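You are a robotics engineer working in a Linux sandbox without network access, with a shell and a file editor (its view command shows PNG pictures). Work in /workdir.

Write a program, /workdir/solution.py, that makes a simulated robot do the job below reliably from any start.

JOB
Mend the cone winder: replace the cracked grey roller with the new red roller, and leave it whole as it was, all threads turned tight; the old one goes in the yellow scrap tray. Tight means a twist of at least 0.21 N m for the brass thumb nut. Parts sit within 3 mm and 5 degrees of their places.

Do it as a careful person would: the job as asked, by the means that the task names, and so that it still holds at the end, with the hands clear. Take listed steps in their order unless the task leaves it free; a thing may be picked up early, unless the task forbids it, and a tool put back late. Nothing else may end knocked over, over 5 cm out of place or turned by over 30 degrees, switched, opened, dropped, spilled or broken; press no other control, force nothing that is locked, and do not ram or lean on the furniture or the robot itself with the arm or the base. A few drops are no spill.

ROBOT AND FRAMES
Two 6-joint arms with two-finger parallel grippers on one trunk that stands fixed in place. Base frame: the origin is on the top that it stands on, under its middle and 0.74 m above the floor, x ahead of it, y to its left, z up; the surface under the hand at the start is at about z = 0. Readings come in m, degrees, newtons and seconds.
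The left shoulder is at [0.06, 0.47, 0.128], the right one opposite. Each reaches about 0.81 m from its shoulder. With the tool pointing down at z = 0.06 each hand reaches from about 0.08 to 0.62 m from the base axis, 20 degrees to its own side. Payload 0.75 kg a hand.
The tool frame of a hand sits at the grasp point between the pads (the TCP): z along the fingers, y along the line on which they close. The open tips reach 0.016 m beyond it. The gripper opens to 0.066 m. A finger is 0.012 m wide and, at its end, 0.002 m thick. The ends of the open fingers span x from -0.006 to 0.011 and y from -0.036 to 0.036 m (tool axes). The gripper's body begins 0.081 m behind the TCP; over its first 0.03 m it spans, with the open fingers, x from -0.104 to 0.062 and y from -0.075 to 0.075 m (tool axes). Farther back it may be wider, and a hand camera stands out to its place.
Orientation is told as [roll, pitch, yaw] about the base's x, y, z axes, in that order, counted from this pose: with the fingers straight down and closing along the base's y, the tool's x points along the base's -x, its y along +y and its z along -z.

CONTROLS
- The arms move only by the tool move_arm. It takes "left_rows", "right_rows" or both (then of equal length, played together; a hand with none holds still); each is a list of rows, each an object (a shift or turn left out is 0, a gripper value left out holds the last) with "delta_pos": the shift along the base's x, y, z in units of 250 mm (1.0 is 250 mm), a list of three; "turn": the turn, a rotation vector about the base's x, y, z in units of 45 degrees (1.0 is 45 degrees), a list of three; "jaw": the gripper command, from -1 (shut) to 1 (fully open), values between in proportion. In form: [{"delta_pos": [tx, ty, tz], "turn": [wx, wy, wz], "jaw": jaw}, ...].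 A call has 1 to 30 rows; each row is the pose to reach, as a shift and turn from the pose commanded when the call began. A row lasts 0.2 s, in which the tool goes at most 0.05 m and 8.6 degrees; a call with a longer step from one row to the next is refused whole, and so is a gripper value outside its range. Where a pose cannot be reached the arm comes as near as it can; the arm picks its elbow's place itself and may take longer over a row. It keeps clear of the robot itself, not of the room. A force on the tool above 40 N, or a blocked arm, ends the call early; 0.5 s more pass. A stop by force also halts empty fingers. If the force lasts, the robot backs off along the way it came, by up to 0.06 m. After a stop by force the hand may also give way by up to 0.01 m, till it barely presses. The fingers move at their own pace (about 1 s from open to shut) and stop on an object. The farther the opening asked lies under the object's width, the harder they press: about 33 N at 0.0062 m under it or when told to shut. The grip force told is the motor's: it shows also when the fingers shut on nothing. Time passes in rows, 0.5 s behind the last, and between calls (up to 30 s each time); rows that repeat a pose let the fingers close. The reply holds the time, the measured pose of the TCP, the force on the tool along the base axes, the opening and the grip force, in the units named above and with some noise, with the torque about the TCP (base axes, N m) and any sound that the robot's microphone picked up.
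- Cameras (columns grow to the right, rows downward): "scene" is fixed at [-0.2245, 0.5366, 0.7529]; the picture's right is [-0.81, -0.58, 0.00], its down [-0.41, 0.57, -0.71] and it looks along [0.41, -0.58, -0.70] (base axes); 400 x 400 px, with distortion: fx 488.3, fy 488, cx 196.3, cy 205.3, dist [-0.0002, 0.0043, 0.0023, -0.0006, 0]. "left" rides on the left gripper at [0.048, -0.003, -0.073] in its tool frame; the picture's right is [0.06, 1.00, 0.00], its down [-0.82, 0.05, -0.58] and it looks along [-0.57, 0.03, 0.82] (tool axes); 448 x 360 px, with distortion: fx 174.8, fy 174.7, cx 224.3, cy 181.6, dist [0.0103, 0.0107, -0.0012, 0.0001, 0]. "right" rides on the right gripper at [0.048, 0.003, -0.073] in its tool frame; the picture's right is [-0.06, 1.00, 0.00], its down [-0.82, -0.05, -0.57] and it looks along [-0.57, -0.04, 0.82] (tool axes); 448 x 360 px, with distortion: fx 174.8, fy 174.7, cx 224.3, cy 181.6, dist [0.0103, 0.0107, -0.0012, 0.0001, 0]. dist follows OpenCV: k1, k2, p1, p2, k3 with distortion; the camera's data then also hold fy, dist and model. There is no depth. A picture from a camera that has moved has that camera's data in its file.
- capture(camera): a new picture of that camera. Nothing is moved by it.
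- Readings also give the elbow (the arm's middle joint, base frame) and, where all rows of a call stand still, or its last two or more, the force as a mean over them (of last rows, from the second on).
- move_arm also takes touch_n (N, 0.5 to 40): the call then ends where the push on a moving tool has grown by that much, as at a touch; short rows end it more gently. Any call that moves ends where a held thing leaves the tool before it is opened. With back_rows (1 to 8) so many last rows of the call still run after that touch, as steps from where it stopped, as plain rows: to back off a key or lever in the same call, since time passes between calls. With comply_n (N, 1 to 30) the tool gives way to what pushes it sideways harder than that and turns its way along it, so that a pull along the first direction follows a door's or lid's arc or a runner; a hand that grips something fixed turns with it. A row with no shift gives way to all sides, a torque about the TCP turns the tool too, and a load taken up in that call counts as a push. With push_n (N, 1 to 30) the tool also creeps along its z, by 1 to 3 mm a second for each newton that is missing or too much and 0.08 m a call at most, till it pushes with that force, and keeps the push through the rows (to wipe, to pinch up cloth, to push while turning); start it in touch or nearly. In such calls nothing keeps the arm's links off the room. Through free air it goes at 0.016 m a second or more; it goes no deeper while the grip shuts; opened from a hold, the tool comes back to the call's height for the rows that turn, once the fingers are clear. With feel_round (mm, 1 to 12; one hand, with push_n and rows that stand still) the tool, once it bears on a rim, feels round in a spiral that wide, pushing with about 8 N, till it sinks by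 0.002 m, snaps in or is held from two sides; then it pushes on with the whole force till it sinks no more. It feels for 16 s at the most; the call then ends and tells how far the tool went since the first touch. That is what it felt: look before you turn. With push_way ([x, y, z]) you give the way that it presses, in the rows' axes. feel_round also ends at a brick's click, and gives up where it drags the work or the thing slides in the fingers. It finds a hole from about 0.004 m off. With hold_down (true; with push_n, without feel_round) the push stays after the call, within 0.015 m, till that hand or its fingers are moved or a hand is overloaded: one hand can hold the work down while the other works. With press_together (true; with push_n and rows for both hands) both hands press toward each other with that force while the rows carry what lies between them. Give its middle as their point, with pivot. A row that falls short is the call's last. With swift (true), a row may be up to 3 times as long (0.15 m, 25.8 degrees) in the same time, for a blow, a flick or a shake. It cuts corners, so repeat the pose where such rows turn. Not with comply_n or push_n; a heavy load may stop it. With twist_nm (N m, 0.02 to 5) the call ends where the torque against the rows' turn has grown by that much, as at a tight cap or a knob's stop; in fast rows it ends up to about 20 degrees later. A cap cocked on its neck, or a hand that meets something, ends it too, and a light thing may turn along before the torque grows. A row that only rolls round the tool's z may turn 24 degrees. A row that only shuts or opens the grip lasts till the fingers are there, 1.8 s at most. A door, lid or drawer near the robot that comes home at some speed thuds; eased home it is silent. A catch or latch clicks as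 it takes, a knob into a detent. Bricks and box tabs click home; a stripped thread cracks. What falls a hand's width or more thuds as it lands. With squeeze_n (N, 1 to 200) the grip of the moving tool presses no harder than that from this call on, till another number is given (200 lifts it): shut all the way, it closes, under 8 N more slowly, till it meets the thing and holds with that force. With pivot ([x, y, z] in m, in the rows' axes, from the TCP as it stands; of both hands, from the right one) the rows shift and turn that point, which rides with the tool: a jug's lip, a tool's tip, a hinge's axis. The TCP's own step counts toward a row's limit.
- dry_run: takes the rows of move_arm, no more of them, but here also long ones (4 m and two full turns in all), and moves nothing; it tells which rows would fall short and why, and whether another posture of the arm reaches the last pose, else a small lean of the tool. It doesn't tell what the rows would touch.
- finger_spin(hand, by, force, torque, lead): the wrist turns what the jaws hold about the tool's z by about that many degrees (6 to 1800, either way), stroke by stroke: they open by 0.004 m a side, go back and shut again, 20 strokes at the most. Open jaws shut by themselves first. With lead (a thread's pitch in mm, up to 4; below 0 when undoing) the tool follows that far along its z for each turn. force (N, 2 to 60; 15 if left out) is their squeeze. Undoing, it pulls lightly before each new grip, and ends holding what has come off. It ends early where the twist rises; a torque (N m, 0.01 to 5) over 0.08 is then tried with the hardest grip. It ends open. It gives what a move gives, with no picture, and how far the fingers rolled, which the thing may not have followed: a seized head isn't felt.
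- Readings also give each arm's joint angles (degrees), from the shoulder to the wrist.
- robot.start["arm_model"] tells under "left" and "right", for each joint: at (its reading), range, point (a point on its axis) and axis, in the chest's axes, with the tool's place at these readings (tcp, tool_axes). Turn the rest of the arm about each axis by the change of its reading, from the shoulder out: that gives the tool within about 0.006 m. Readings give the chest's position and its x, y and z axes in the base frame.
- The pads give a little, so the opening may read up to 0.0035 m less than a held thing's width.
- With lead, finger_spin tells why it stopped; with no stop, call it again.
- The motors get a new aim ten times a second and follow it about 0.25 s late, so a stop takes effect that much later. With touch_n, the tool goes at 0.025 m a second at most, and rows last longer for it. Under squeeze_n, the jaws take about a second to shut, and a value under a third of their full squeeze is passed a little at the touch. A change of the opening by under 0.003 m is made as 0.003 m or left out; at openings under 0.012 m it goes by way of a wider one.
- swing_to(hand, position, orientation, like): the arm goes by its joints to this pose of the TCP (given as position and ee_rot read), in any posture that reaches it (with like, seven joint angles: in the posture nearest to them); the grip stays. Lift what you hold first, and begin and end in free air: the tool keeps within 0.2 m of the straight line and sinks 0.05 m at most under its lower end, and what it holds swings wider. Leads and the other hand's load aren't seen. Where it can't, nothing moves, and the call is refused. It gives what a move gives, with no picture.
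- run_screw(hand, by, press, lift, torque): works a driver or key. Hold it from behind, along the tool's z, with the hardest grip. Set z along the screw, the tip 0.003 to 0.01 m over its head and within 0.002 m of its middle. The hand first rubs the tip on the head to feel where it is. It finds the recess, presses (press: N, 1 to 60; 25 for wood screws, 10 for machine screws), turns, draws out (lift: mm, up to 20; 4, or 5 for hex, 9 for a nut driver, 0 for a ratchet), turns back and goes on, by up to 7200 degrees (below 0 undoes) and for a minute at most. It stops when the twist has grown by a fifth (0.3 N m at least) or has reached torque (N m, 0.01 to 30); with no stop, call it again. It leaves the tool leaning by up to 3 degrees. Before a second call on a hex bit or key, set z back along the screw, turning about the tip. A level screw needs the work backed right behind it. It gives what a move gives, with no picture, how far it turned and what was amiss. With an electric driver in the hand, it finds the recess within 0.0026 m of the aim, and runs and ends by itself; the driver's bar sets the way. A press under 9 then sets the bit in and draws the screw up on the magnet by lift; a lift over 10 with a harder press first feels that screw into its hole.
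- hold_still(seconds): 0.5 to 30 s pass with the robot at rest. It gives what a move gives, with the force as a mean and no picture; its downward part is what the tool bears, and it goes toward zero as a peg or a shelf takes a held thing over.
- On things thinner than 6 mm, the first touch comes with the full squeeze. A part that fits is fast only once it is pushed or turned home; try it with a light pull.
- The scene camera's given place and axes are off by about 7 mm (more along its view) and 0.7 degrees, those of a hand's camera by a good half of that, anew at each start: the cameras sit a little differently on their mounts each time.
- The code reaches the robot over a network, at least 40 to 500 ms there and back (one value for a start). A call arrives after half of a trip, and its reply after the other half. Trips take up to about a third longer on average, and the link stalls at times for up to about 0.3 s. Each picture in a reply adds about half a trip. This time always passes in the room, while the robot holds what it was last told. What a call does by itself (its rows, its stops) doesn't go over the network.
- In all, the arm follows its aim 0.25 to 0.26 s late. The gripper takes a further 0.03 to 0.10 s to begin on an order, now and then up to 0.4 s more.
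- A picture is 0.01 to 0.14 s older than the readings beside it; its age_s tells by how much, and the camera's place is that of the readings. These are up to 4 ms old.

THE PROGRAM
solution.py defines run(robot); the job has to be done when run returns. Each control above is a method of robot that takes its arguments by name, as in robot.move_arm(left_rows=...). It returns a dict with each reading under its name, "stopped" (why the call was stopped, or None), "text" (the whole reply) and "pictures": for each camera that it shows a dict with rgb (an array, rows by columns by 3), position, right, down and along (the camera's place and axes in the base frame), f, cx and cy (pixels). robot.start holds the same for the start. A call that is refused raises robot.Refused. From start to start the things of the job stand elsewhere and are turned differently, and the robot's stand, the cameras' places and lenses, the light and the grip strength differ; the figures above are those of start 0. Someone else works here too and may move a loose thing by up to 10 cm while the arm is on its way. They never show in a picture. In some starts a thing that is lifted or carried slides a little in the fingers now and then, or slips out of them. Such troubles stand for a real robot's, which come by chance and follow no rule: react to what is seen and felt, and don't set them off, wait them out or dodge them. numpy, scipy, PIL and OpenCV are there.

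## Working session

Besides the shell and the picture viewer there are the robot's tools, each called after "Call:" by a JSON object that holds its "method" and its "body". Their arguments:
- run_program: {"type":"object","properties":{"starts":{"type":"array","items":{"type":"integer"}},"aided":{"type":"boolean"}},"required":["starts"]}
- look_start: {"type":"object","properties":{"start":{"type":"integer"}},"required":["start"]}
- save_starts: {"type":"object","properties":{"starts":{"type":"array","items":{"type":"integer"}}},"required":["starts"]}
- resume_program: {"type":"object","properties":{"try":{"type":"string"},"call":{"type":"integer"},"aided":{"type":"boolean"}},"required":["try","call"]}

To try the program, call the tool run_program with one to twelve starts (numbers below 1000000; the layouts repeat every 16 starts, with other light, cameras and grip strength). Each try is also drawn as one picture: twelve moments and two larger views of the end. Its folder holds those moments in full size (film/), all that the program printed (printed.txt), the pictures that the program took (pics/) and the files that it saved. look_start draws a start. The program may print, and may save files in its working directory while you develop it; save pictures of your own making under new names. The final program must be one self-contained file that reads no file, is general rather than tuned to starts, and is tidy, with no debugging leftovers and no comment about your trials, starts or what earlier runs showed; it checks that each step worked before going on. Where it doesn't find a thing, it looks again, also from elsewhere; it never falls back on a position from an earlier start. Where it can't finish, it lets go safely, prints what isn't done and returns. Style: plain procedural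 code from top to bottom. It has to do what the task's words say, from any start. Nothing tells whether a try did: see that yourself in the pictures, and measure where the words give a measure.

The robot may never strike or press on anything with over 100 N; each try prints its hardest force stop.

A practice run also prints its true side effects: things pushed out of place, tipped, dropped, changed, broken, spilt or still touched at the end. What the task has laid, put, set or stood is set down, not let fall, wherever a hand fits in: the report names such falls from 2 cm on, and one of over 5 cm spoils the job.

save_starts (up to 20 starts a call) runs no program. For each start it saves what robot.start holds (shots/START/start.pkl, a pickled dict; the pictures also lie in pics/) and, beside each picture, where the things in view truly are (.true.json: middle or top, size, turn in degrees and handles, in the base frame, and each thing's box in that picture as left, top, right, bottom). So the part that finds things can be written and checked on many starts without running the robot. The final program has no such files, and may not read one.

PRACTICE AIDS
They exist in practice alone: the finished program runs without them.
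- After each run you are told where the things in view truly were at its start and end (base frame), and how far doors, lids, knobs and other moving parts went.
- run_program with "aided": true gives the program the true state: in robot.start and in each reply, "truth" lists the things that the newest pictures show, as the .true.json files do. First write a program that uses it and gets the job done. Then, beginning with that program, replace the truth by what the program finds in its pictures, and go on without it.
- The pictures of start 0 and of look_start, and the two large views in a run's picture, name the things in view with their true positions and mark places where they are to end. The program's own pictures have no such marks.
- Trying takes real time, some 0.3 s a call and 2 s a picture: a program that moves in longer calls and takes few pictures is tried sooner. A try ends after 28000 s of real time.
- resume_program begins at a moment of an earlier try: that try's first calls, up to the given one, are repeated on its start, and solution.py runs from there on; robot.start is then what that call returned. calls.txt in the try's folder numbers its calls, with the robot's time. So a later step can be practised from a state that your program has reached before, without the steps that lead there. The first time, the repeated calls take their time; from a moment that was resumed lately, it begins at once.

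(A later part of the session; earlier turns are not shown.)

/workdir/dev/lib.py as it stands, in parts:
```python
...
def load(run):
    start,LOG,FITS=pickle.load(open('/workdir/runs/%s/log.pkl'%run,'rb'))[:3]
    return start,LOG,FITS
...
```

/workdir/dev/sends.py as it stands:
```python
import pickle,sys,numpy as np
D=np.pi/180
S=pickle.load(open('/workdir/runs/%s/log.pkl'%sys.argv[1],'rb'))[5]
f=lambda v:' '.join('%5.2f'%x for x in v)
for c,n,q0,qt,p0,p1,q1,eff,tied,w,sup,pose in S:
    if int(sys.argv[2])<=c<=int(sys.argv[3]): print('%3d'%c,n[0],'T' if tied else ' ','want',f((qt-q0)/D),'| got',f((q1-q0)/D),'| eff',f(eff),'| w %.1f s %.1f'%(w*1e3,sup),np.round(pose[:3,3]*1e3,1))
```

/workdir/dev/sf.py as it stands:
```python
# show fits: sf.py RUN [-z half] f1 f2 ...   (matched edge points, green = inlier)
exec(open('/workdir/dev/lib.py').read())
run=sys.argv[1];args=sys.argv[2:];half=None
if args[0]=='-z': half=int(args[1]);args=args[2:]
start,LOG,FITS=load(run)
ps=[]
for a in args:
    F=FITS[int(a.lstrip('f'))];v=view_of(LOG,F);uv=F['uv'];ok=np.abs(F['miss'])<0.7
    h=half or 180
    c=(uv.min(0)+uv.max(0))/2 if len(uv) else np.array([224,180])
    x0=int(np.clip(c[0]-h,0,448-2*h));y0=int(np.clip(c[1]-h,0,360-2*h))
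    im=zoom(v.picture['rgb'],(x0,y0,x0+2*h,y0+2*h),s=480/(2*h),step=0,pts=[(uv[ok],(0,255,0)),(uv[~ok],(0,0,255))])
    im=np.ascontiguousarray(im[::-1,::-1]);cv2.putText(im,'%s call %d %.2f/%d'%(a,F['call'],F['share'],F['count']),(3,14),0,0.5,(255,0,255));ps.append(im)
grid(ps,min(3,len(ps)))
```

```bash
cd /workdir && awk '$1>=625' runs/021_start0/trace.txt | cut -c1-220; echo; awk '$1>=1050 && $1<=1131' runs/021_start2/trace.txt | cut -c1-220
```

```text
 626   look f123 1.00/253 W [172.3 7.9 0.1 | 0.0 -0.1 -79.8] held 0.75/179 grip [-0.9 0.5 -0.4 | 0.2 -0.8 -0.1] seat [0.3 -0.9 70.1 | -0.4 -1.1 -0.4]
 626   pass_tip 
 631    slide True [0.8 0.2 2.9 | 0.4 -0.1 0.3] w 25.2 F [2 4 5] b 0.0 Tz 0.03
 632    look f125 0.99/295 W [172.5 7.9 0.5 | -0.2 -0.2 -79.7] held 0.82/200 grip [-0.8 0.3 -0.1 | 0.2 -0.7 -0.3] seat [-1.2 -0.4 27.0 | -0.4 0.0 -0.6]
 640    settle True [0.9 -0.9 -1.3 | 0.0 -0.3 0.2]
 642    slide False [0.2 -1.2 -6.6 | -0.4 -0.2 0.2] w 25.2 F [ 5 19  7] b 4.5 Tz 0.01
 643    look f127 0.99/296 W [172.3 8.0 0.5 | -0.2 -0.2 -79.7] held 0.73/179 grip [-0.8 0.3 0.1 | 0.1 -0.5 -0.3] seat [0.2 1.1 25.8 | 0.4 0.3 -0.1]
 645    slide True [-0.3 -2.0 -1.4 | -0.3 -0.3 0.2] w 25.2 F [  0 -10  -6] b 0.0 Tz -0.01
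 646    look f129 0.98/292 W [172.1 7.9 0.3 | -0.2 -0.2 -79.7] held 0.69/167 grip [-0.6 0.3 0.7 | 0.2 -2.1 -0.4] seat [0.9 2.0 32.2 | 0.4 -1.4 -0.2]
 652    settle True [-0.2 0.1 0.3 | -0.6 0.3 0.0]
 655    slide True [0.3 1.7 0.0 | -0.2 0.0 -0.1] w 25.2 F [ 5 18  2] b 0.3 Tz 0.06
 656    look f131 0.99/307 W [172.1 8.0 0.4 | -0.3 -0.2 -79.7] held 0.82/201 grip [-0.8 0.4 -0.3 | 0.2 -0.9 -0.3] seat [-0.8 -1.7 17.9 | 0.2 1.1 0.2]
 656   pass_tip 
 657    slide True [-0.4 0.7 1.2 | 0.1 -0.3 -0.2] w 25.2 F [ -2 -12  -6] b 0.0 Tz -0.01
 658    look f133 0.97/292 W [172.2 8.1 0.3 | -0.3 -0.3 -79.7] held 0.80/197 grip [-0.8 0.3 -0.3 | 0.1 -0.8 -0.3] seat [0.2 -0.9 20.9 | -0.1 0.3 0.1]
 660    settle True [-0.0 0.0 -0.8 | 0.0 -0.3 -0.1]
 665    slide True [-0.2 0.1 1.8 | -0.0 -0.1 0.0] w 25.2 F [ -5 -19  -3] b 0.0 Tz 0.03
 666    look f135 0.96/267 W [172.5 8.2 0.5 | -0.2 -0.3 -79.8] held 0.78/191 grip [-0.9 0.3 -0.4 | 0.1 -1.0 -0.3] seat [-0.1 -0.2 9.0 | 0.1 -0.1 0.1]
 669   slide False [0.2 -0.3 -7.7 | -0.2 -0.1 0.0] w 25.2 F [ -4 -23   7] b 9.6 Tz -0.03
 670   look f137 0.94/257 W [172.5 8.4 0.8 | -0.1 -0.3 -79.8] held 0.56/134 grip [-0.9 0.3 -0.4 | 0.1 -1.0 -0.3] seat [-0.2 0.1 3.4 | 0.1 0.1 -0.0]
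 670   XX put_on: the bar does not go down
 670 recover ['bar']
 670  draw_off 
 678   slide True [0.0 -1.2 -0.4 | -0.2 0.0 0.0] w 25.2 F [  0  -2 -10] b 0.0 Tz -0.03
 679   look f139 1.00/262 W [172.4 7.8 0.4 | 0.1 -0.1 -79.7] held 0.72/175 grip [0.2 0.6 -0.2 | 0.0 -5.5 -0.0] seat [1.8 2.2 66.9 | 0.0 -4.4 0.2]
 688  XX recover: the winder is not to be seen
 688 recover ['bar']
 696  XX recover: the winder is not to be seen
 696 recover ['bar']
 704  XX recover: the winder is not to be seen

1052    loose [ 436.  -464.3   -0.5] [(0.64, 58), (0.23, 22), (0.11, 10), (0.23, 21), (0.12, 10)]
1061   slide True [0.6 -0.1 0.6 | 0.1 -0.3 0.3] w 55.1 F [1 1 5] b 0.0 Tz -0.02
1064   settle True [0.1 -0.0 -0.2 | -0.0 -0.2 -0.0]
1067  took f226 0.85/120 grip [0.7 -1.0 -0.1 | -0.3 0.1 -0.0]
1067  put_on 
1071   look f228 0.99/159 W [189.3 -108.6 0.0 | 0.1 -0.1 -71.7] held 0.87/122 grip [0.7 -1.1 -0.4 | -0.4 0.4 -0.0] seat [0.2 2.1 56.0 | 0.3 0.5 -0.2]
1071   pass_tip 
1073    slide True [0.0 0.8 1.0 | 0.2 -0.0 -0.3] w 33.8 F [ 4 13  4] b 0.0 Tz 0.01
1074    look f230 0.99/162 W [188.8 -108.6 0.3 | 0.1 -0.0 -71.6] held 0.92/129 grip [0.7 -1.0 -0.4 | -0.4 0.4 -0.0] seat [-0.8 -0.1 44.8 | 0.1 0.2 0.3]
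1075    settle True [-0.2 -0.1 0.4 | 0.1 0.1 -0.5]
1078    slide True [1.5 1.5 -1.0 | -0.0 -0.2 -0.0] w 33.8 F [2 4 3] b 0.0 Tz 0.03
1079    look f232 0.99/164 W [189.0 -108.6 0.4 | 0.0 -0.0 -71.6] held 0.96/135 grip [0.8 -1.0 -0.4 | -0.3 0.3 -0.0] seat [-0.8 2.2 35.9 | 0.2 -0.1 0.0]
1084   slide False [0.4 -2.0 -13.5 | -0.4 -0.2 0.2] w 33.8 F [ 3  6 15] b 10.1 Tz 0.04
1085   look f234 0.99/144 W [188.6 -108.1 0.4 | 0.2 -0.0 -71.6] held 0.96/138 grip [-0.0 -1.1 -0.5 | -0.4 1.4 -0.0] seat [0.6 -0.7 9.4 | 0.2 0.6 -0.2]
1085   XX put_on: the core does not go down
1085 recover ['core']
1085  draw_off 
1092   slide True [0.7 -0.4 0.7 | 0.2 -0.2 0.2] w 33.3 F [-3 -7 -7] b 0.0 Tz -0.03
1093   look f236 1.00/172 W [189.3 -108.8 0.4 | 0.1 -0.1 -71.7] held 0.89/128 grip [-0.5 -1.2 -3.1 | -0.5 1.4 -0.0] seat [1.0 0.9 46.6 | -0.0 0.0 -0.3]
1098 refit ['core']
1098  put_on 
1100   look f248 1.00/169 W [189.2 -108.7 0.2 | 0.1 -0.1 -71.6] held 0.90/129 grip [-0.4 -1.2 -3.2 | -0.5 1.3 -0.0] seat [1.2 -1.2 61.2 | -0.1 -0.0 -0.0]
1100   pass_tip 
1102    slide True [0.3 0.7 0.9 | 0.2 -0.3 -0.2] w 33.3 F [0 1 6] b 0.0 Tz 0.01
1103    look f250 1.00/168 W [189.0 -108.6 0.4 | 0.1 -0.1 -71.6] held 0.90/128 grip [-0.6 -1.2 -3.2 | -0.5 1.4 -0.0] seat [-0.9 0.4 44.9 | 0.3 0.2 0.2]
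1111    settle True [0.3 1.2 -0.2 | 0.4 -0.1 -0.0]
1115    slide True [0.4 0.4 -0.5 | -0.2 -0.0 -0.0] w 33.3 F [2 8 3] b 0.0 Tz 0.03
1116    look f252 0.99/172 W [188.9 -108.6 0.4 | 0.1 -0.1 -71.6] held 0.97/140 grip [-0.5 -1.2 -3.2 | -0.5 1.4 -0.0] seat [-0.1 0.4 35.5 | -0.0 -0.3 0.1]
1124   slide False [-0.3 -1.3 -3.4 | -0.7 0.2 0.1] w 33.3 F [ 0  1 13] b 8.8 Tz 0.04
1125   look f254 1.00/141 W [188.9 -108.4 0.5 | 0.1 -0.0 -71.6] held 0.90/128 grip [-0.7 -1.1 -3.3 | -0.4 1.7 -0.0] seat [0.7 -0.7 -0.7 | -0.4 -0.3 -0.1]
1128  slide True [-0.2 -1.1 -0.5 | -0.3 0.1 0.0] w 51.2 F [-2 -6 -4] b 0.0 Tz -0.01
1129  look f255 1.00/210 W [188.7 -108.6 0.4 | 0.2 -0.1 -71.5]
1129  seat core f256 0.92/141 [-0.1 0.3 -0.7 | -0.1 0.1 -0.3]
1129 retire 
```

```bash
cd /workdir && grep -v -E ' roll True| step Tz| seat (far|near)' runs/021_start4/trace.txt | awk '$1>=505 && $1<=960' | cut -c1-200
```

```text
 507   survey True left mount [1.1 -0.7 -3.8 | -0.1 0.3 -0.2] zeros [ 0.   -0.79  0.15  3.2   0.21  0.47] shares [0.96, 0.95, 0.93, 0.94, 0.92, 0.96, 0.97, 0.95]
 507 scrap ['grey roller']
 507  locate ['tray']
 509   loose [146.6 261.7 -10. ] [(0.69, 103), (0.38, 52), (0.32, 52), (0.31, 48), (0.32, 46)]
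 509  take_off ['grey roller']
 511   look f87 0.98/330 W [167.0 -29.0 0.8 | 0.1 0.1 -94.0]
 513   look f88 1.00/284 W [167.2 -29.0 0.5 | 0.1 0.3 -94.0]
 518   slide True [0.1 -0.7 -0.6 | -0.2 -0.0 -0.3] w 30.9 F [  1 -10   5] b 0.5 Tz 0.02
 519   settle True [-0.0 -0.4 -0.4 | -0.1 -0.1 -0.3]
 521   look f90 0.99/245 W [167.5 -29.4 0.4 | 0.1 0.3 -94.1] held 0.51/43 grip [-3.9 -0.0 -0.2 | 0.1 6.3 -0.3] seat [-0.9 -0.9 -0.2 | -0.4 -0.0 -164.1]
 521   draw_off 
 528    !! move_arm t=1128.5 stopped=stopped in row 6 (left hand): the held thing left the tool; the commanded pose is now the measured one stopped in row 6 (left hand): the held thing left the tool; 
 528    slide False [1.7 1.6 34.9 | 0.8 0.2 0.1] w 0.0 F [ 1 -6  2] b 0.0 Tz 0.07
 528    XX draw_off: the grey roller slipped
 528 recover ['grey roller']
 535  look f96 0.99/196 W [167.2 -28.6 0.4 | 0.1 -0.0 -94.1]
 535  seat grey roller f97 0.75/33 [0.2 0.6 -0.7 | 0.1 -0.0 -0.1]
 535 scrap ['grey roller']
 535  locate ['tray']
 538   loose [147.7 261.5 -10.1] [(0.76, 87), (0.32, 33), (0.38, 38), (0.19, 26), (0.33, 45)]
 538  take_off ['grey roller']
 540   look f103 0.99/324 W [167.2 -28.9 0.6 | 0.1 0.2 -94.0]
 542   look f104 0.99/281 W [167.4 -29.0 0.5 | 0.1 0.3 -94.0]
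 546   slide True [0.2 0.1 -0.1 | -0.1 -0.0 -0.1] w 30.9 F [ 2 -4  6] b 0.1 Tz 0.05
 546   settle True [0.2 0.1 -0.1 | -0.1 -0.0 -0.1]
 548   look f106 0.99/240 W [167.4 -29.1 0.5 | 0.1 0.3 -94.2] held 0.57/46 grip [-4.2 0.2 0.1 | 0.0 6.2 -0.1] seat [0.6 -0.7 -0.5 | -0.0 -0.2 -163.6]
 548   draw_off 
 562    slide True [-1.0 2.5 1.1 | 0.6 0.3 0.2] w 14.3 F [-2  9 -6] b 0.0 Tz -0.09
 563    look f108 1.00/273 W [166.7 -29.4 0.0 | 0.1 0.0 -94.1] held 0.96/77 grip [-4.6 0.0 0.3 | -0.2 6.2 -0.1] seat [-2.3 -1.6 87.5 | -0.5 -0.1 -163.8]
 566  set_down 
 571   slide False [-0.4 0.0 -16.5 | 0.3 0.4 0.5] w 14.3 F [ 4 -8 12] b 9.1 Tz 0.08
 574  stands f111 0.93/107 [-0.2 0.0 7.6 | -0.4 0.2 -0.1]
 574  retire 
 576 refit ['red roller']
 576  take_from_table ['red roller']
 576   locate ['red roller']
 578    loose [ 125.2 -277.7    2. ] [(0.84, 58), (0.25, 18), (0.11, 8), (0.19, 8), (0.25, 20)]
 587   slide True [0.1 0.9 0.3 | -0.1 0.1 -0.0] w 30.9 F [-1  0  8] b 1.1 Tz 0.06
 588   settle True [0.4 -0.1 0.3 | -0.4 -0.1 -0.2]
 591  took f119 0.96/74 grip [0.7 -0.5 0.2 | -0.2 0.5 -0.2]
 591  put_on 
 594   look f121 1.00/180 W [185.3 -31.7 0.1 | 0.0 -0.1 -94.4] held 0.97/76 grip [0.6 -0.6 0.4 | -0.3 0.4 -0.2] seat [-0.2 0.6 95.3 | -0.3 0.1 0.1]
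 594   pass_tip 
 597    slide True [0.2 0.2 3.5 | -0.1 -0.0 -0.0] w 15.3 F [4 6 6] b 0.0 Tz 0.02
 598    look f123 0.99/184 W [185.4 -31.6 0.1 | 0.1 -0.1 -94.4] held 1.00/78 grip [0.6 -0.6 0.6 | -0.4 0.3 -0.2] seat [-0.4 0.2 80.6 | -0.0 -0.3 0.0]
 606    settle True [0.1 -0.3 -0.6 | -0.4 0.0 0.2]
 609    slide False [0.4 0.0 -6.3 | -0.5 0.0 0.0] w 15.0 F [ 5 16  8] b 4.4 Tz 0.01
 610    look f125 1.00/184 W [185.5 -31.8 0.1 | 0.1 -0.1 -94.4] held 1.00/77 grip [0.8 -0.6 0.7 | -0.4 -0.3 -0.2] seat [0.5 0.4 79.4 | -0.0 -1.0 -0.1]
 612    slide True [0.3 1.4 0.2 | 0.7 -0.2 0.0] w 15.0 F [-3 -9 -5] b 0.0 Tz -0.01
 613    look f127 1.00/176 W [185.5 -31.7 0.3 | 0.0 -0.1 -94.4] held 1.00/76 grip [1.4 -0.6 0.5 | -0.3 -1.0 -0.2] seat [-1.0 0.3 83.4 | 0.2 -0.1 -0.0]
 618    settle True [0.3 -0.0 -1.3 | -0.2 -0.1 -0.1]
 623    slide True [0.4 1.0 2.6 | 0.5 -0.2 -0.0] w 15.0 F [ -4 -14  -3] b 0.0 Tz 0.00
 624    look f129 0.98/174 W [185.1 -31.8 0.2 | 0.1 -0.1 -94.4] held 1.00/72 grip [3.6 -0.4 0.2 | -0.0 -4.3 -0.2] seat [1.2 -0.1 70.1 | 0.5 -2.8 0.1]
 635   slide False [-0.1 -1.3 -11.9 | -0.3 0.0 -0.0] w 15.0 F [ 4 14 10] b 7.2 Tz 0.04
 636   look f131 1.00/206 W [185.4 -31.4 0.3 | 0.1 -0.1 -94.4] held 0.67/48 grip [3.8 -0.3 0.2 | 0.1 -4.3 -0.2] seat [1.1 0.4 7.8 | 0.1 -0.3 -0.0]
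 636   XX put_on: the red roller does not go down
 636 recover ['red roller']
 636  draw_off 
 642   slide False [-0.1 -0.6 41.7 | 0.1 0.1 0.2] w 15.0 F [  1   5 -14] b -7.1 Tz -0.02
 642  XX recover: the red roller sticks
 642 recover ['red roller']
 642  draw_off 
 649   slide True [0.4 -0.7 -2.8 | 0.2 -0.3 -0.1] w 15.0 F [ -4 -17  -7] b 0.0 Tz 0.01
 650   look f133 0.99/164 W [185.3 -31.8 0.0 | 0.0 -0.1 -94.4] held 0.88/63 grip [3.6 -0.4 0.5 | 0.1 -4.4 -0.2] seat [0.9 0.4 91.4 | 0.3 0.2 -0.2]
 655 refit ['red roller']
 655  put_on 
 657   look f145 1.00/163 W [185.3 -31.5 0.1 | 0.0 -0.1 -94.3] held 0.96/69 grip [3.6 -0.4 0.5 | 0.0 -4.4 -0.2] seat [1.5 -0.1 98.4 | -0.5 -0.1 0.4]
 657   pass_tip 
 659    slide True [0.2 0.8 3.1 | 0.3 -0.3 0.2] w 15.0 F [2 6 8] b 1.5 Tz 0.00
 660    look f147 0.99/162 W [185.4 -31.8 0.0 | 0.0 -0.1 -94.3] held 0.97/70 grip [3.5 -0.4 0.8 | 0.0 -4.4 -0.2] seat [-0.6 0.3 81.2 | 0.3 0.3 -0.2]
 667    settle True [0.1 -0.2 0.3 | 0.1 -0.1 -0.1]
 672    slide True [0.1 1.5 0.4 | 0.1 0.0 -0.1] w 14.6 F [ 4 12  5] b 0.2 Tz 0.04
 673    look f149 1.00/167 W [185.3 -31.6 0.1 | 0.0 -0.1 -94.3] held 1.00/71 grip [6.2 -0.2 0.4 | 0.3 -8.3 -0.2] seat [1.0 -0.0 71.9 | 0.3 -3.8 0.1]
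 678   slide False [-0.5 -0.7 -50.3 | -0.3 0.1 0.1] w 14.6 F [ 2  7 13] b 7.9 Tz 0.01
 679   look f151 1.00/194 W [185.2 -31.5 0.4 | 0.1 -0.1 -94.2] held 0.89/62 grip [6.9 -0.1 0.7 | 0.5 -9.5 -0.2] seat [1.4 -0.5 46.2 | 0.2 -1.5 -0.2]
 679   XX put_on: the red roller does not go down
 679 recover ['red roller']
 679  draw_off 
 687   slide True [-0.5 -2.0 -3.0 | -0.3 0.2 0.0] w 14.6 F [ -3 -15  -7] b 0.0 Tz -0.05
 688   look f153 1.00/152 W [185.2 -31.6 0.4 | 0.0 -0.1 -94.3] held 0.96/67 grip [7.1 -0.1 0.9 | 0.5 -10.0 -0.2] seat [2.5 -0.3 91.1 | -0.2 -0.8 -0.2]
 693 refit ['red roller']
 693  put_on 
 695   look f165 0.99/144 W [185.3 -31.4 0.2 | 0.0 -0.1 -94.2] held 0.96/66 grip [7.2 -0.3 -2.0 | 0.2 -10.7 -0.2] seat [0.6 -1.4 94.6 | -0.4 -0.8 0.3]
 695   pass_tip 
 698    slide True [0.1 -0.0 1.4 | -0.0 0.0 0.0] w 14.3 F [ 4 15  5] b 0.0 Tz 0.03
 699    look f167 1.00/154 W [185.3 -31.6 0.2 | 0.0 -0.1 -94.1] held 1.00/67 grip [7.5 -0.4 -3.3 | 0.1 -10.2 -0.2] seat [0.2 0.1 81.1 | -0.1 0.4 -0.2]
 701    settle True [-0.0 0.2 -1.3 | 0.5 -0.0 0.2]
 704    slide True [-0.4 -1.0 -1.1 | 0.0 -0.1 -0.2] w 14.3 F [ 4 19  4] b 0.0 Tz 0.03
 705    look f169 1.00/159 W [185.4 -31.4 0.3 | 0.1 -0.1 -94.2] held 0.97/66 grip [7.6 -0.4 -3.9 | 0.1 -10.0 -0.2] seat [0.8 -0.4 73.5 | 0.1 0.3 0.3]
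 718   slide False [0.1 -1.1 -3.8 | -0.4 -0.1 -0.4] w 14.3 F [ 5 15 18] b 15.9 Tz 0.03
 719   look f171 1.00/248 W [185.3 -31.7 0.4 | 0.0 -0.2 -94.2] held 0.75/50 grip [8.0 -0.4 -3.9 | 0.0 -10.5 -0.2] seat [1.9 0.2 -0.4 | 0.1 -1.0 0.4]
 723  slide True [-0.0 -0.0 -0.4 | -0.1 -0.1 -0.0] w 31.3 F [ -1  -1 -10] b -0.6 Tz -0.01
 724  look f172 0.99/244 W [185.2 -31.6 0.3 | 0.1 -0.2 -94.2]
 724  seat red roller f173 1.00/39 [-0.0 0.3 -0.7 | 0.2 -0.1 -0.1]
 724 refit ['bar']
 724  take_from_table ['bar']
 724   locate ['bar']
 728    loose [ 259.8 -561.4   -0.5] [(0.9, 121), (0.58, 84), (0.56, 72), (0.58, 85), (0.38, 51)]
 737   slide True [-0.1 -0.1 -0.5 | -0.0 -0.2 -0.2] w 40.8 F [2 0 8] b 0.0 Tz 0.02
 737   settle True [-0.1 -0.1 -0.5 | -0.0 -0.2 -0.2]
 740  took f181 0.78/178 grip [1.3 -0.4 -0.1 | -0.1 0.1 0.1]
 740  put_on 
 744   look f183 0.99/236 W [185.8 -31.3 0.5 | 0.2 -0.0 -94.4] held 0.78/179 grip [1.1 -0.5 0.1 | -0.0 -0.0 -0.3] seat [-2.3 -0.6 70.1 | -0.8 0.1 -0.1]
 744   pass_tip 
 750    slide True [0.2 -0.1 0.3 | -0.0 -0.0 0.0] w 25.2 F [1 4 7] b 0.7 Tz -0.04
 751    look f185 0.98/313 W [185.6 -31.4 0.5 | 0.0 0.1 -94.3] held 0.88/202 grip [1.2 -0.6 0.0 | -0.0 -0.2 -0.3] seat [-0.0 0.4 29.8 | -0.1 -0.3 -0.1]
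 757    settle True [-0.1 -0.0 -1.0 | 0.2 0.1 -0.4]
 761    slide True [1.2 1.7 -0.9 | -0.4 -0.3 0.0] w 25.2 F [ 4 12  3] b 0.5 Tz 0.01
 762    look f187 0.98/318 W [185.7 -31.3 0.7 | 0.1 -0.0 -94.4] held 0.92/211 grip [1.1 -0.5 0.0 | -0.0 -0.1 -0.3] seat [-1.2 -2.0 19.7 | 0.5 0.5 0.0]
 762   pass_tip 
 764    slide True [0.3 -1.3 -1.5 | -0.0 -0.2 0.0] w 25.2 F [-1 -5 -2] b 0.0 Tz -0.01
 765    look f189 0.99/329 W [185.6 -31.5 0.7 | -0.0 0.0 -94.3] held 0.94/217 grip [1.1 -0.5 -0.1 | 0.1 -0.2 -0.3] seat [-0.4 1.5 23.4 | 0.0 -0.0 -0.0]
 773    settle True [1.3 -0.4 0.7 | -0.1 -0.4 0.0]
 777    slide True [0.8 0.7 2.6 | 0.3 -0.3 0.0] w 25.2 F [ -5 -19  -2] b 0.0 Tz -0.04
 778    look f191 0.99/334 W [185.6 -31.2 0.7 | -0.1 -0.2 -94.4] held 0.87/202 grip [1.2 -0.5 -0.2 | 0.1 -0.3 -0.2] seat [-0.8 -1.2 8.3 | -0.1 0.2 0.1]
 779   slide False [1.0 -0.4 -11.2 | -0.7 -0.1 -0.1] w 25.2 F [ 5 13 10] b 7.1 Tz 0.02
 780   look f193 0.99/339 W [185.3 -31.4 0.4 | -0.2 -0.2 -94.3] held 0.83/191 grip [1.2 -0.5 -0.3 | 0.1 -0.7 -0.2] seat [-0.8 0.5 7.3 | 0.7 -0.3 0.1]
 780   XX put_on: the bar does not go down
 780 recover ['bar']
 780  draw_off 
 788   slide True [-0.1 -2.1 -0.8 | -0.5 -0.1 -0.2] w 25.2 F [ -1  -1 -10] b -0.5 Tz -0.08
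 789   look f195 1.00/239 W [185.8 -31.4 0.4 | 0.1 -0.0 -94.4] held 0.81/186 grip [1.1 -0.5 -0.0 | 0.2 -0.3 -0.2] seat [-0.1 2.4 67.1 | 0.3 0.8 0.3]
 798  XX recover: the winder is not to be seen
 798 recover ['bar']
 805  !! move_arm t=1663.0 stopped=stopped in row 8 (right hand): the held thing left the tool; the commanded pose is now the measured one stopped in row 8 (right hand): the held thing left the tool; 
 805  XX recover: the right arm was stopped: stopped in row 8 (right hand): the held thing left the tool; the commanded pose is now the measured one
 805 recover ['bar']
 810  look f236 0.81/264 W [185.8 -31.4 0.2 | 0.1 0.2 -94.3]
 810  seat bar f237 0.23/31 False
 810 refit ['bar']
 810  take_from_table ['bar']
 810   locate ['bar']
 813    loose False [(0.35, 28), (0.27, 35), (0.25, 36), (0.42, 30), (0.27, 34)]
 816    loose [133.8 -85.4   5.6] [(0.88, 77), (0.64, 55), (0.52, 46), (0.58, 44), (0.42, 28)]
 825   slide True [0.1 -0.3 -0.5 | -0.1 0.1 0.1] w 41.1 F [2 3 7] b 0.2 Tz 0.00
 825   settle True [0.1 -0.3 -0.5 | -0.1 0.1 0.1]
 828  took f250 0.91/209 grip [1.6 -0.3 1.4 | 0.2 -0.0 0.2]
 828  put_on 
 832   look f252 1.00/247 W [185.6 -31.2 0.3 | 0.1 0.0 -94.4] held 0.83/189 grip [2.0 -0.5 1.4 | 0.3 0.1 -0.0] seat [2.6 -1.7 74.3 | -0.0 -0.2 -0.6]
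 832   pass_tip 
 838    slide True [0.6 0.4 0.9 | -0.1 -0.1 -0.1] w 25.2 F [ 3 13  3] b 0.0 Tz 0.00
 839    look f254 0.99/320 W [185.4 -31.4 0.5 | -0.1 0.1 -94.3] held 0.91/205 grip [2.0 -0.5 1.4 | 0.3 -0.2 -0.1] seat [-0.6 -0.2 28.9 | 0.0 -0.3 0.0]
 847    settle True [-0.3 -1.4 -0.0 | -0.6 0.1 -0.1]
 849    slide True [0.7 1.6 -1.1 | 0.3 -0.0 -0.1] w 25.2 F [ -5 -13  -1] b 0.0 Tz -0.01
 850    look f256 0.99/320 W [185.4 -31.3 0.5 | -0.1 -0.0 -94.4] held 0.91/206 grip [2.0 -0.5 1.3 | 0.3 -0.2 -0.1] seat [-0.6 -1.8 20.1 | -0.1 -0.0 0.1]
 850   pass_tip 
 851    slide True [0.2 -0.9 -1.9 | -0.2 0.1 0.1] w 25.2 F [ -4 -13  -5] b -0.0 Tz 0.05
 852    look f258 0.99/324 W [185.4 -31.5 0.4 | -0.1 0.0 -94.4] held 0.90/204 grip [2.0 -0.5 1.4 | 0.3 -0.1 -0.1] seat [-0.3 1.1 24.2 | 0.1 0.0 -0.1]
 853    settle True [-0.2 -0.0 0.5 | -0.2 -0.0 0.1]
 856    slide True [0.5 0.8 -0.2 | 0.2 -0.1 0.0] w 25.2 F [ -5 -14   0] b 0.0 Tz -0.09
 857    look f260 0.99/331 W [185.5 -31.2 0.5 | -0.1 -0.2 -94.3] held 0.89/203 grip [2.0 -0.4 1.2 | 0.3 -0.2 -0.1] seat [-0.6 -1.2 10.9 | 0.0 -0.1 -0.0]
 860   slide False [0.1 0.2 -3.2 | -0.6 0.1 -0.1] w 25.2 F [ 4 14 10] b 8.0 Tz 0.08
 861   look f262 0.97/329 W [185.6 -30.9 0.5 | -0.3 -0.2 -94.3] held 0.78/176 grip [2.0 -0.5 1.2 | 0.3 -0.6 -0.1] seat [-0.2 -0.6 -0.8 | 0.7 -0.6 0.1]
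 865  slide True [-0.7 -0.4 -0.6 | -0.1 0.3 -0.4] w 41.1 F [ 1 -2 -9] b 0.0 Tz 0.01
 866  look f263 0.98/356 W [185.5 -31.1 0.6 | -0.1 0.0 -94.4]
 866  seat bar f264 0.95/166 [0.0 0.1 0.1 | 0.0 -0.7 0.0]
 866 refit ['far nut']
 866  take_from_table ['far nut']
 866   locate ['far nut']
 870    loose [ 271.5 -465.7   -0.9] [(0.98, 46), (0.71, 29), (0.2, 16), (0.32, 15), (0.17, 11)]
 875   XX take_from_table: the far nut is not where it was
 875 recover ['far nut']
 879 refit ['far nut']
 879  take_from_table ['far nut']
 879   locate ['far nut']
 882    loose [ 341.3 -464.6   -2. ] [(0.85, 51), (0.71, 30), (0.15, 12), (0.71, 30), (0.27, 16)]
 891   slide True [-0.1 0.5 -0.4 | 0.1 -0.1 -0.1] w 41.8 F [4 0 7] b 0.5 Tz 0.08
 898   settle True [-0.2 -0.4 -0.4 | -0.0 0.0 -0.1]
 901  took f284 0.91/59 grip [0.6 -0.3 -0.3 | 0.1 -0.4 -0.1]
 901  put_on 
 902   !! move_arm t=1856.8 stopped=stopped in row 13 (right hand): the held thing left the tool; the commanded pose is now the measured one heard: thud | stopped in row 13 (right hand): the held thin
 902   XX put_on: the right arm was stopped: stopped in row 13 (right hand): the held thing left the tool; the commanded pose is now the measured one
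 902 recover ['far nut']
 908  look f290 0.98/305 W [185.5 -31.4 0.5 | -0.0 0.1 -94.3]
 908 refit ['far nut']
 908  take_from_table ['far nut']
 908   locate ['far nut']
 911    loose [ 249.8 -538.7   -1. ] [(0.91, 61), (0.6, 29), (0.3, 18), (0.18, 12), (0.57, 27)]
 920   slide True [0.6 0.1 0.8 | -0.2 -0.3 -0.1] w 42.2 F [ 1 -2  8] b 0.0 Tz 0.00
 928   settle True [-0.5 -0.3 0.7 | -0.1 -0.1 -0.1]
 931  took f299 1.00/63 grip [0.9 -0.4 0.2 | 0.0 -0.2 -0.1]
 931  put_on 
 935   look f301 0.98/299 W [185.2 -31.3 0.4 | -0.1 0.1 -94.3] held 0.97/61 grip [0.7 -0.5 -1.3 | 0.0 1.9 -0.1] seat [1.1 -0.3 61.4 | -1.0 2.3 0.1]
 936   pass_tip 
 938    slide True [-0.6 0.2 1.4 | -0.4 0.3 -0.0] w 25.2 F [1 3 5] b 0.0 Tz 0.00
 939    look f303 0.98/256 W [185.6 -31.5 0.4 | -0.0 0.1 -94.4] held 0.95/60 grip [0.8 -0.4 -1.5 | -0.0 2.6 -0.1] seat [0.3 0.1 12.3 | 0.3 0.4 0.1]
 943    settle True [-0.1 -0.2 0.6 | -0.2 -0.1 -0.1]
 948    slide False [-0.2 0.1 -1.9 | -0.4 0.1 -0.0] w 25.2 F [ 5 14  8] b 5.3 Tz 0.03
 949    look f305 0.97/239 W [185.5 -31.6 0.6 | -0.0 0.1 -94.5] held 0.94/59 grip [0.9 -0.4 -1.7 | -0.0 2.3 -0.1] seat [0.4 0.2 4.6 | 0.5 -0.3 0.2]
 950  run_down ['far nut']
```

```bash
cd /workdir && awk '$1>=1135 && $1<=1212' runs/021_start4/trace.txt | cut -c1-200; grep -E 'grip \[' runs/021_start4/trace.txt | awk '$1<505' | cut -c1-200; awk '$1>=660 && $1<=680' runs/021_start3/trace.txt | cut -c1-200; python3 - <<'E'
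import pickle
for run,a,b in (('021_start4',870,876),('021_start3',664,670),('021_start0',680,688)):
    F=pickle.load(open('/workdir/runs/%s/log.pkl'%run,'rb'))[2]
    print(run,[(i,f['call'],round(f['share'],2),f['count']) for i,f in enumerate(F) if a<=f['call']<=b])
E
```

```text
1141   step Tz 0.21 w 26.9
1142   step Tz 0.16 w 26.9
1143   step Tz 0.14 w 26.9
1144   step Tz 0.11 w 26.5
1145   step Tz 0.10 w 26.2
1146   step Tz 0.02 w 25.8
1147   step Tz -0.10 w 25.5
1148   step Tz 0.08 w 25.2
1149   step Tz 0.25 w 25.2
1150   step Tz 0.31 w 25.2
1151   step Tz 0.41 w 25.2
1152   step Tz 0.42 w 25.2
1157  slide True [-0.1 -0.4 0.0 | 0.0 0.1 -0.0] w 35.0 F [ 0 -1 -9] b -0.3 Tz -0.03
1158  look f320 0.96/253 W [185.3 -35.2 0.5 | -0.0 0.2 -96.6]
1158  seat far nut f321 0.88/70 [0.4 0.4 -1.2 | -0.3 0.1 0.0]
1158 refit ['near nut']
1158  take_from_table ['near nut']
1158   locate ['near nut']
1162    loose [ 268.4 -466.5   -3.3] [(0.65, 30), (0.32, 19), (0.19, 13), (0.18, 10), (0.1, 7)]
1171   slide True [-0.1 -0.1 -0.6 | -0.0 -0.0 0.0] w 42.2 F [2 2 8] b 0.0 Tz 0.08
1171   settle True [-0.1 -0.1 -0.6 | -0.0 -0.0 0.0]
1174  took f329 0.78/50 grip [1.1 -0.3 -0.3 | 0.0 -0.6 0.0]
1174  put_on 
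1178   look f331 0.75/156 W [185.4 -35.7 0.1 | 0.2 0.1 -96.8] held 0.78/49 grip [1.2 -0.3 -0.2 | -0.0 -0.4 0.1] seat [1.0 -0.8 63.0 | -0.6 0.3 0.3]
1179   pass_tip 
1182    slide True [0.2 0.1 1.1 | -0.4 0.2 0.1] w 25.2 F [ 1 12  3] b 0.0 Tz 0.01
1183    look f333 0.70/136 W [185.3 -35.2 0.7 | 0.1 -0.2 -97.0] held 0.78/49 grip [1.1 -0.3 -0.2 | -0.0 -0.1 0.1] seat [-0.4 -1.1 12.1 | 0.7 0.0 0.2]
1185    settle True [0.1 0.1 1.1 | -0.9 0.1 0.0]
1189    slide False [-0.1 0.0 -0.7 | -0.4 0.1 0.1] w 25.2 F [ 2 14  7] b 4.6 Tz -0.05
1190    look f335 0.64/126 W [185.2 -35.0 0.7 | -0.1 -0.1 -97.0] held 0.71/45 grip [0.7 -0.3 0.3 | -0.1 0.3 0.1] seat [-0.2 -0.2 4.2 | 0.3 0.3 -0.1]
1191  run_down ['near nut']
1195   XX run_down: the fingers missed the near nut
1195 recover ['near nut']
1200 refit ['near nut']
1201  !! move_arm t=2460.4 stopped=None heard: thud, thud
1202  look f346 0.79/201 W [185.5 -35.5 -0.2 | 0.1 0.3 -96.6]
1204  look f347 0.71/177 W [185.3 -35.8 0.2 | 0.1 0.3 -96.7]
1208  slide True [0.8 -0.5 -0.0 | 0.0 0.2 -0.1] w 42.8 F [1 4 7] b 0.6 Tz -0.02
1208  run_down ['near nut']
1211   XX run_down: the fingers missed the near nut
1211 recover ['near nut']
  39   look f16 1.00/173 W [186.3 -29.3 0.4 | 0.1 -0.0 -94.2] held 0.83/109 grip [1.4 -0.3 0.4 | 0.1 0.7 -0.0] seat [1.6 -0.0 -0.5 | 0.1 0.6 -0.1]
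  48    look f18 1.00/157 W [186.4 -29.6 0.2 | -0.0 -0.1 -94.3] held 0.80/106 grip [1.9 -0.3 0.6 | 0.1 -0.1 -0.0] seat [1.7 -0.6 51.3 | -0.3 -1.0 0.1]
 232   look f36 0.98/236 W [185.9 -30.3 0.6 | -0.1 0.1 -95.0] held 0.95/60 grip [0.4 -0.1 -2.3 | 0.3 0.1 0.2] seat [0.2 -0.2 5.8 | 0.0 -0.6 0.1]
 238    look f38 0.96/275 W [186.0 -30.4 0.4 | 0.0 0.1 -95.0] held 0.95/61 grip [0.6 -0.2 -2.6 | 0.3 0.3 0.2] seat [0.4 0.7 17.4 | -0.4 0.4 0.1]
 428   look f56 0.64/126 W [185.6 -31.0 0.5 | 0.0 -0.1 -94.8] held 0.89/56 grip [0.8 -0.6 -1.5 | -0.1 0.1 -0.2] seat [0.3 -1.5 5.4 | -0.3 0.1 0.3]
 435    look f58 0.69/134 W [185.8 -31.0 0.6 | 0.1 -0.0 -94.6] held 0.84/53 grip [0.8 -0.4 -1.8 | -0.1 0.6 -0.2] seat [-0.5 0.4 17.3 | -0.6 0.6 -0.1]
 462   look f64 0.98/324 W [185.6 -31.0 0.8 | -0.1 -0.2 -94.3] held 0.81/189 grip [-0.0 -0.5 0.6 | -0.1 0.5 -0.1] seat [-0.2 0.2 -0.3 | 0.7 0.0 -0.3]
 472    look f66 1.00/254 W [185.5 -31.2 0.4 | 0.1 0.0 -94.4] held 0.82/190 grip [0.0 -0.5 -0.1 | -0.1 0.1 -0.1] seat [1.3 2.0 66.7 | 0.0 -0.2 -0.4]
 660  look f150 0.96/350 W [145.8 -87.5 0.4 | -0.0 0.1 -81.0]
 660  seat bar f151 0.96/192 [-0.3 -0.6 -0.3 | 0.2 0.1 -0.2]
 660 refit ['far nut']
 660  take_from_table ['far nut']
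 660   locate ['far nut']
 664    loose [ 271.6 -464.5    1.3] [(0.98, 50), (0.72, 33), (0.36, 18), (0.18, 9), (0.21, 7)]
 669   XX take_from_table: the far nut is not where it was
 669 recover ['far nut']
 673 refit ['far nut']
 673  take_from_table ['far nut']
 673   locate ['far nut']
 676    loose [ 249.1 -526.1   -1. ] [(0.9, 57), (0.71, 35), (0.38, 18), (0.18, 6), (0.19, 12)]
021_start4 [(265, 870, 0.98, 46), (266, 870, 0.71, 29), (267, 870, 0.2, 16), (268, 870, 0.32, 15), (269, 870, 0.17, 11), (270, 873, 0.86, 56), (271, 875, 0.0, 0)]
021_start3 [(152, 664, 0.98, 50), (153, 664, 0.72, 33), (154, 664, 0.36, 18), (155, 664, 0.18, 9), (156, 664, 0.21, 7), (157, 667, 0.89, 65), (158, 669, 0.0, 0)]
021_start0 [(140, 682, 0.1, 20), (141, 682, 0.21, 42), (142, 682, 0.18, 31), (143, 682, 0.18, 34), (144, 682, 0.24, 42), (145, 684, 0.63, 17), (146, 684, 0.31, 13), (147, 684, 0.32, 10), (148, 684, 0.44, 16), (149, 684, 0.19, 30), (150, 686, 0.07, 13), (151, 686, 0.17, 29), (152, 686, 0.1, 20), (153, 686, 0.21, 40), (154, 686, 0.24, 43), (155, 688, 0.54, 15), (156, 688, 0.33, 13), (157, 688, 0.13, 22), (158, 688, 0.13, 22), (159, 688, 0.27, 8)]
```

```bash
cd /workdir && python3 - <<'E'
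import pickle
F=pickle.load(open('/workdir/runs/021_start4/log.pkl','rb'))[2]
print([(i,f['call'],round(f['share'],2),f['count']) for i,f in enumerate(F) if 1160<=f['call']<=1204 or 911<=f['call']<=931])
E
python3 dev/sf.py 021_start4 -z 60 f297 f298 f299 f327 f328 f329 f332 f334 f345; python3 dev/sends.py 021_start4 1186 1202 | cut -c1-220
```

```text
[(292, 911, 0.91, 61), (293, 911, 0.6, 29), (294, 911, 0.3, 18), (295, 911, 0.18, 12), (296, 911, 0.57, 27), (297, 914, 0.89, 58), (298, 916, 0.92, 70), (299, 931, 1.0, 63), (322, 1162, 0.65, 30), (323, 1162, 0.32, 19), (324, 1162, 0.19, 13), (325, 1162, 0.18, 10), (326, 1162, 0.1, 7), (327, 1165, 0.69, 45), (328, 1167, 0.82, 62), (329, 1174, 0.78, 50), (330, 1178, 0.78, 49), (331, 1178, 0.75, 156), (332, 1183, 0.78, 49), (333, 1183, 0.7, 136), (334, 1190, 0.71, 45), (335, 1190, 0.64, 126), (336, 1198, 0.12, 28), (337, 1198, 0.21, 30), (338, 1198, 0.13, 25), (339, 1198, 0.24, 34), (340, 1198, 0.2, 34), (341, 1200, 0.96, 116), (342, 1200, 0.16, 36), (343, 1200, 0.46, 76), (344, 1200, 0.24, 42), (345, 1200, 0.15, 19), (346, 1202, 0.79, 201), (347, 1204, 0.71, 177)]
1186 r T want  0.02  0.81 -0.69 -0.07  0.75  0.03 | got  0.00  0.68 -0.27 -0.02  0.28  0.09 | eff -0.18  2.82 -1.52 -0.03  0.11  0.02 | w 25.2 s 0.0 [137.6 -29.3  79.3]
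1187 r T want  0.02  0.00  0.50 -0.06 -0.85 -0.06 | got -0.01  0.03  0.58  0.04 -1.19 -0.45 | eff  0.41 -0.81  2.08 -0.05 -0.36  0.00 | w 25.2 s 0.0 [137.7 -28.3  76.2]
1188 r T want  0.03  0.50 -0.44 -0.09  0.70  0.39 | got  0.03  0.36 -0.48 -0.14  0.69  0.49 | eff  0.02  3.43 -0.32 -0.09  0.17 -0.04 | w 25.2 s 1.3 [137.8 -28.5  75.8]
1189 r T want -0.01  0.00  0.27  0.04 -0.29 -0.10 | got -0.00 -0.17  0.40  0.01 -0.43 -0.02 | eff -0.07  1.14  3.40 -0.08 -0.47 -0.07 | w 25.2 s 4.6 [137.7 -29.   75.2]
1192 r   want -0.09  0.00 -0.61 -0.02  0.93 -45.23 | got -0.29 -0.01 -0.50  0.31  1.09 -45.43 | eff -0.19 -0.75 -1.99  0.09  0.35  0.03 | w 35.4 s 0.0 [138.8 -30.3  76.3]
1193 r   want  0.19  0.00  0.00 -0.33 -0.32  0.19 | got -0.03 -0.02 -0.04 -0.28 -0.38  0.16 | eff  0.29  0.24  0.43 -0.08 -0.38 -0.02 | w 35.4 s 0.0 [140.2 -29.   76.7]
1194 r   want  0.21  0.00  0.00 -0.05  0.13  0.03 | got  0.27 -0.02  0.02 -0.24  0.20  0.06 | eff  0.62  0.62 -1.21 -0.09  0.37 -0.04 | w 35.4 s 0.0 [138.7 -29.5  76.7]
1196 r   want -0.00 -3.05 -6.36  0.01  9.40 -0.03 | got  0.05 -2.98 -6.18  0.02  9.32 -0.13 | eff  0.50 -3.00 -2.14 -0.01  0.39 -0.03 | w 13.9 s -0.5 [138.1 -29.8 131. ]
1197 r   want -8.69 -15.79 -0.32 -3.15 25.68 -60.99 | got -8.85 -15.31 -0.99 -2.77 26.26 -61.18 | eff  0.02 -2.54 -2.19  0.02  0.32 -0.03 | w 13.9 s -0.7 [ 180.  -148.8  250.5]
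1199 r   want  4.94 30.66 -46.59  0.15 15.72  4.31 | got  4.96 30.88 -46.96  0.03 15.97  4.10 | eff  0.05  3.04 -0.64 -0.12  0.33  0.09 | w 13.9 s 0.0 [180.2 -19.9 250. ]
1201 r   want  3.77 -15.74 47.92  2.94 -42.01 101.40 | got  3.90 -15.86 47.61  2.33 -41.82 101.87 | eff  0.76 -3.50  1.83 -0.09 -0.38  0.01 | w 65.6 s -1.6 [139.4 -30.  135. ]
```

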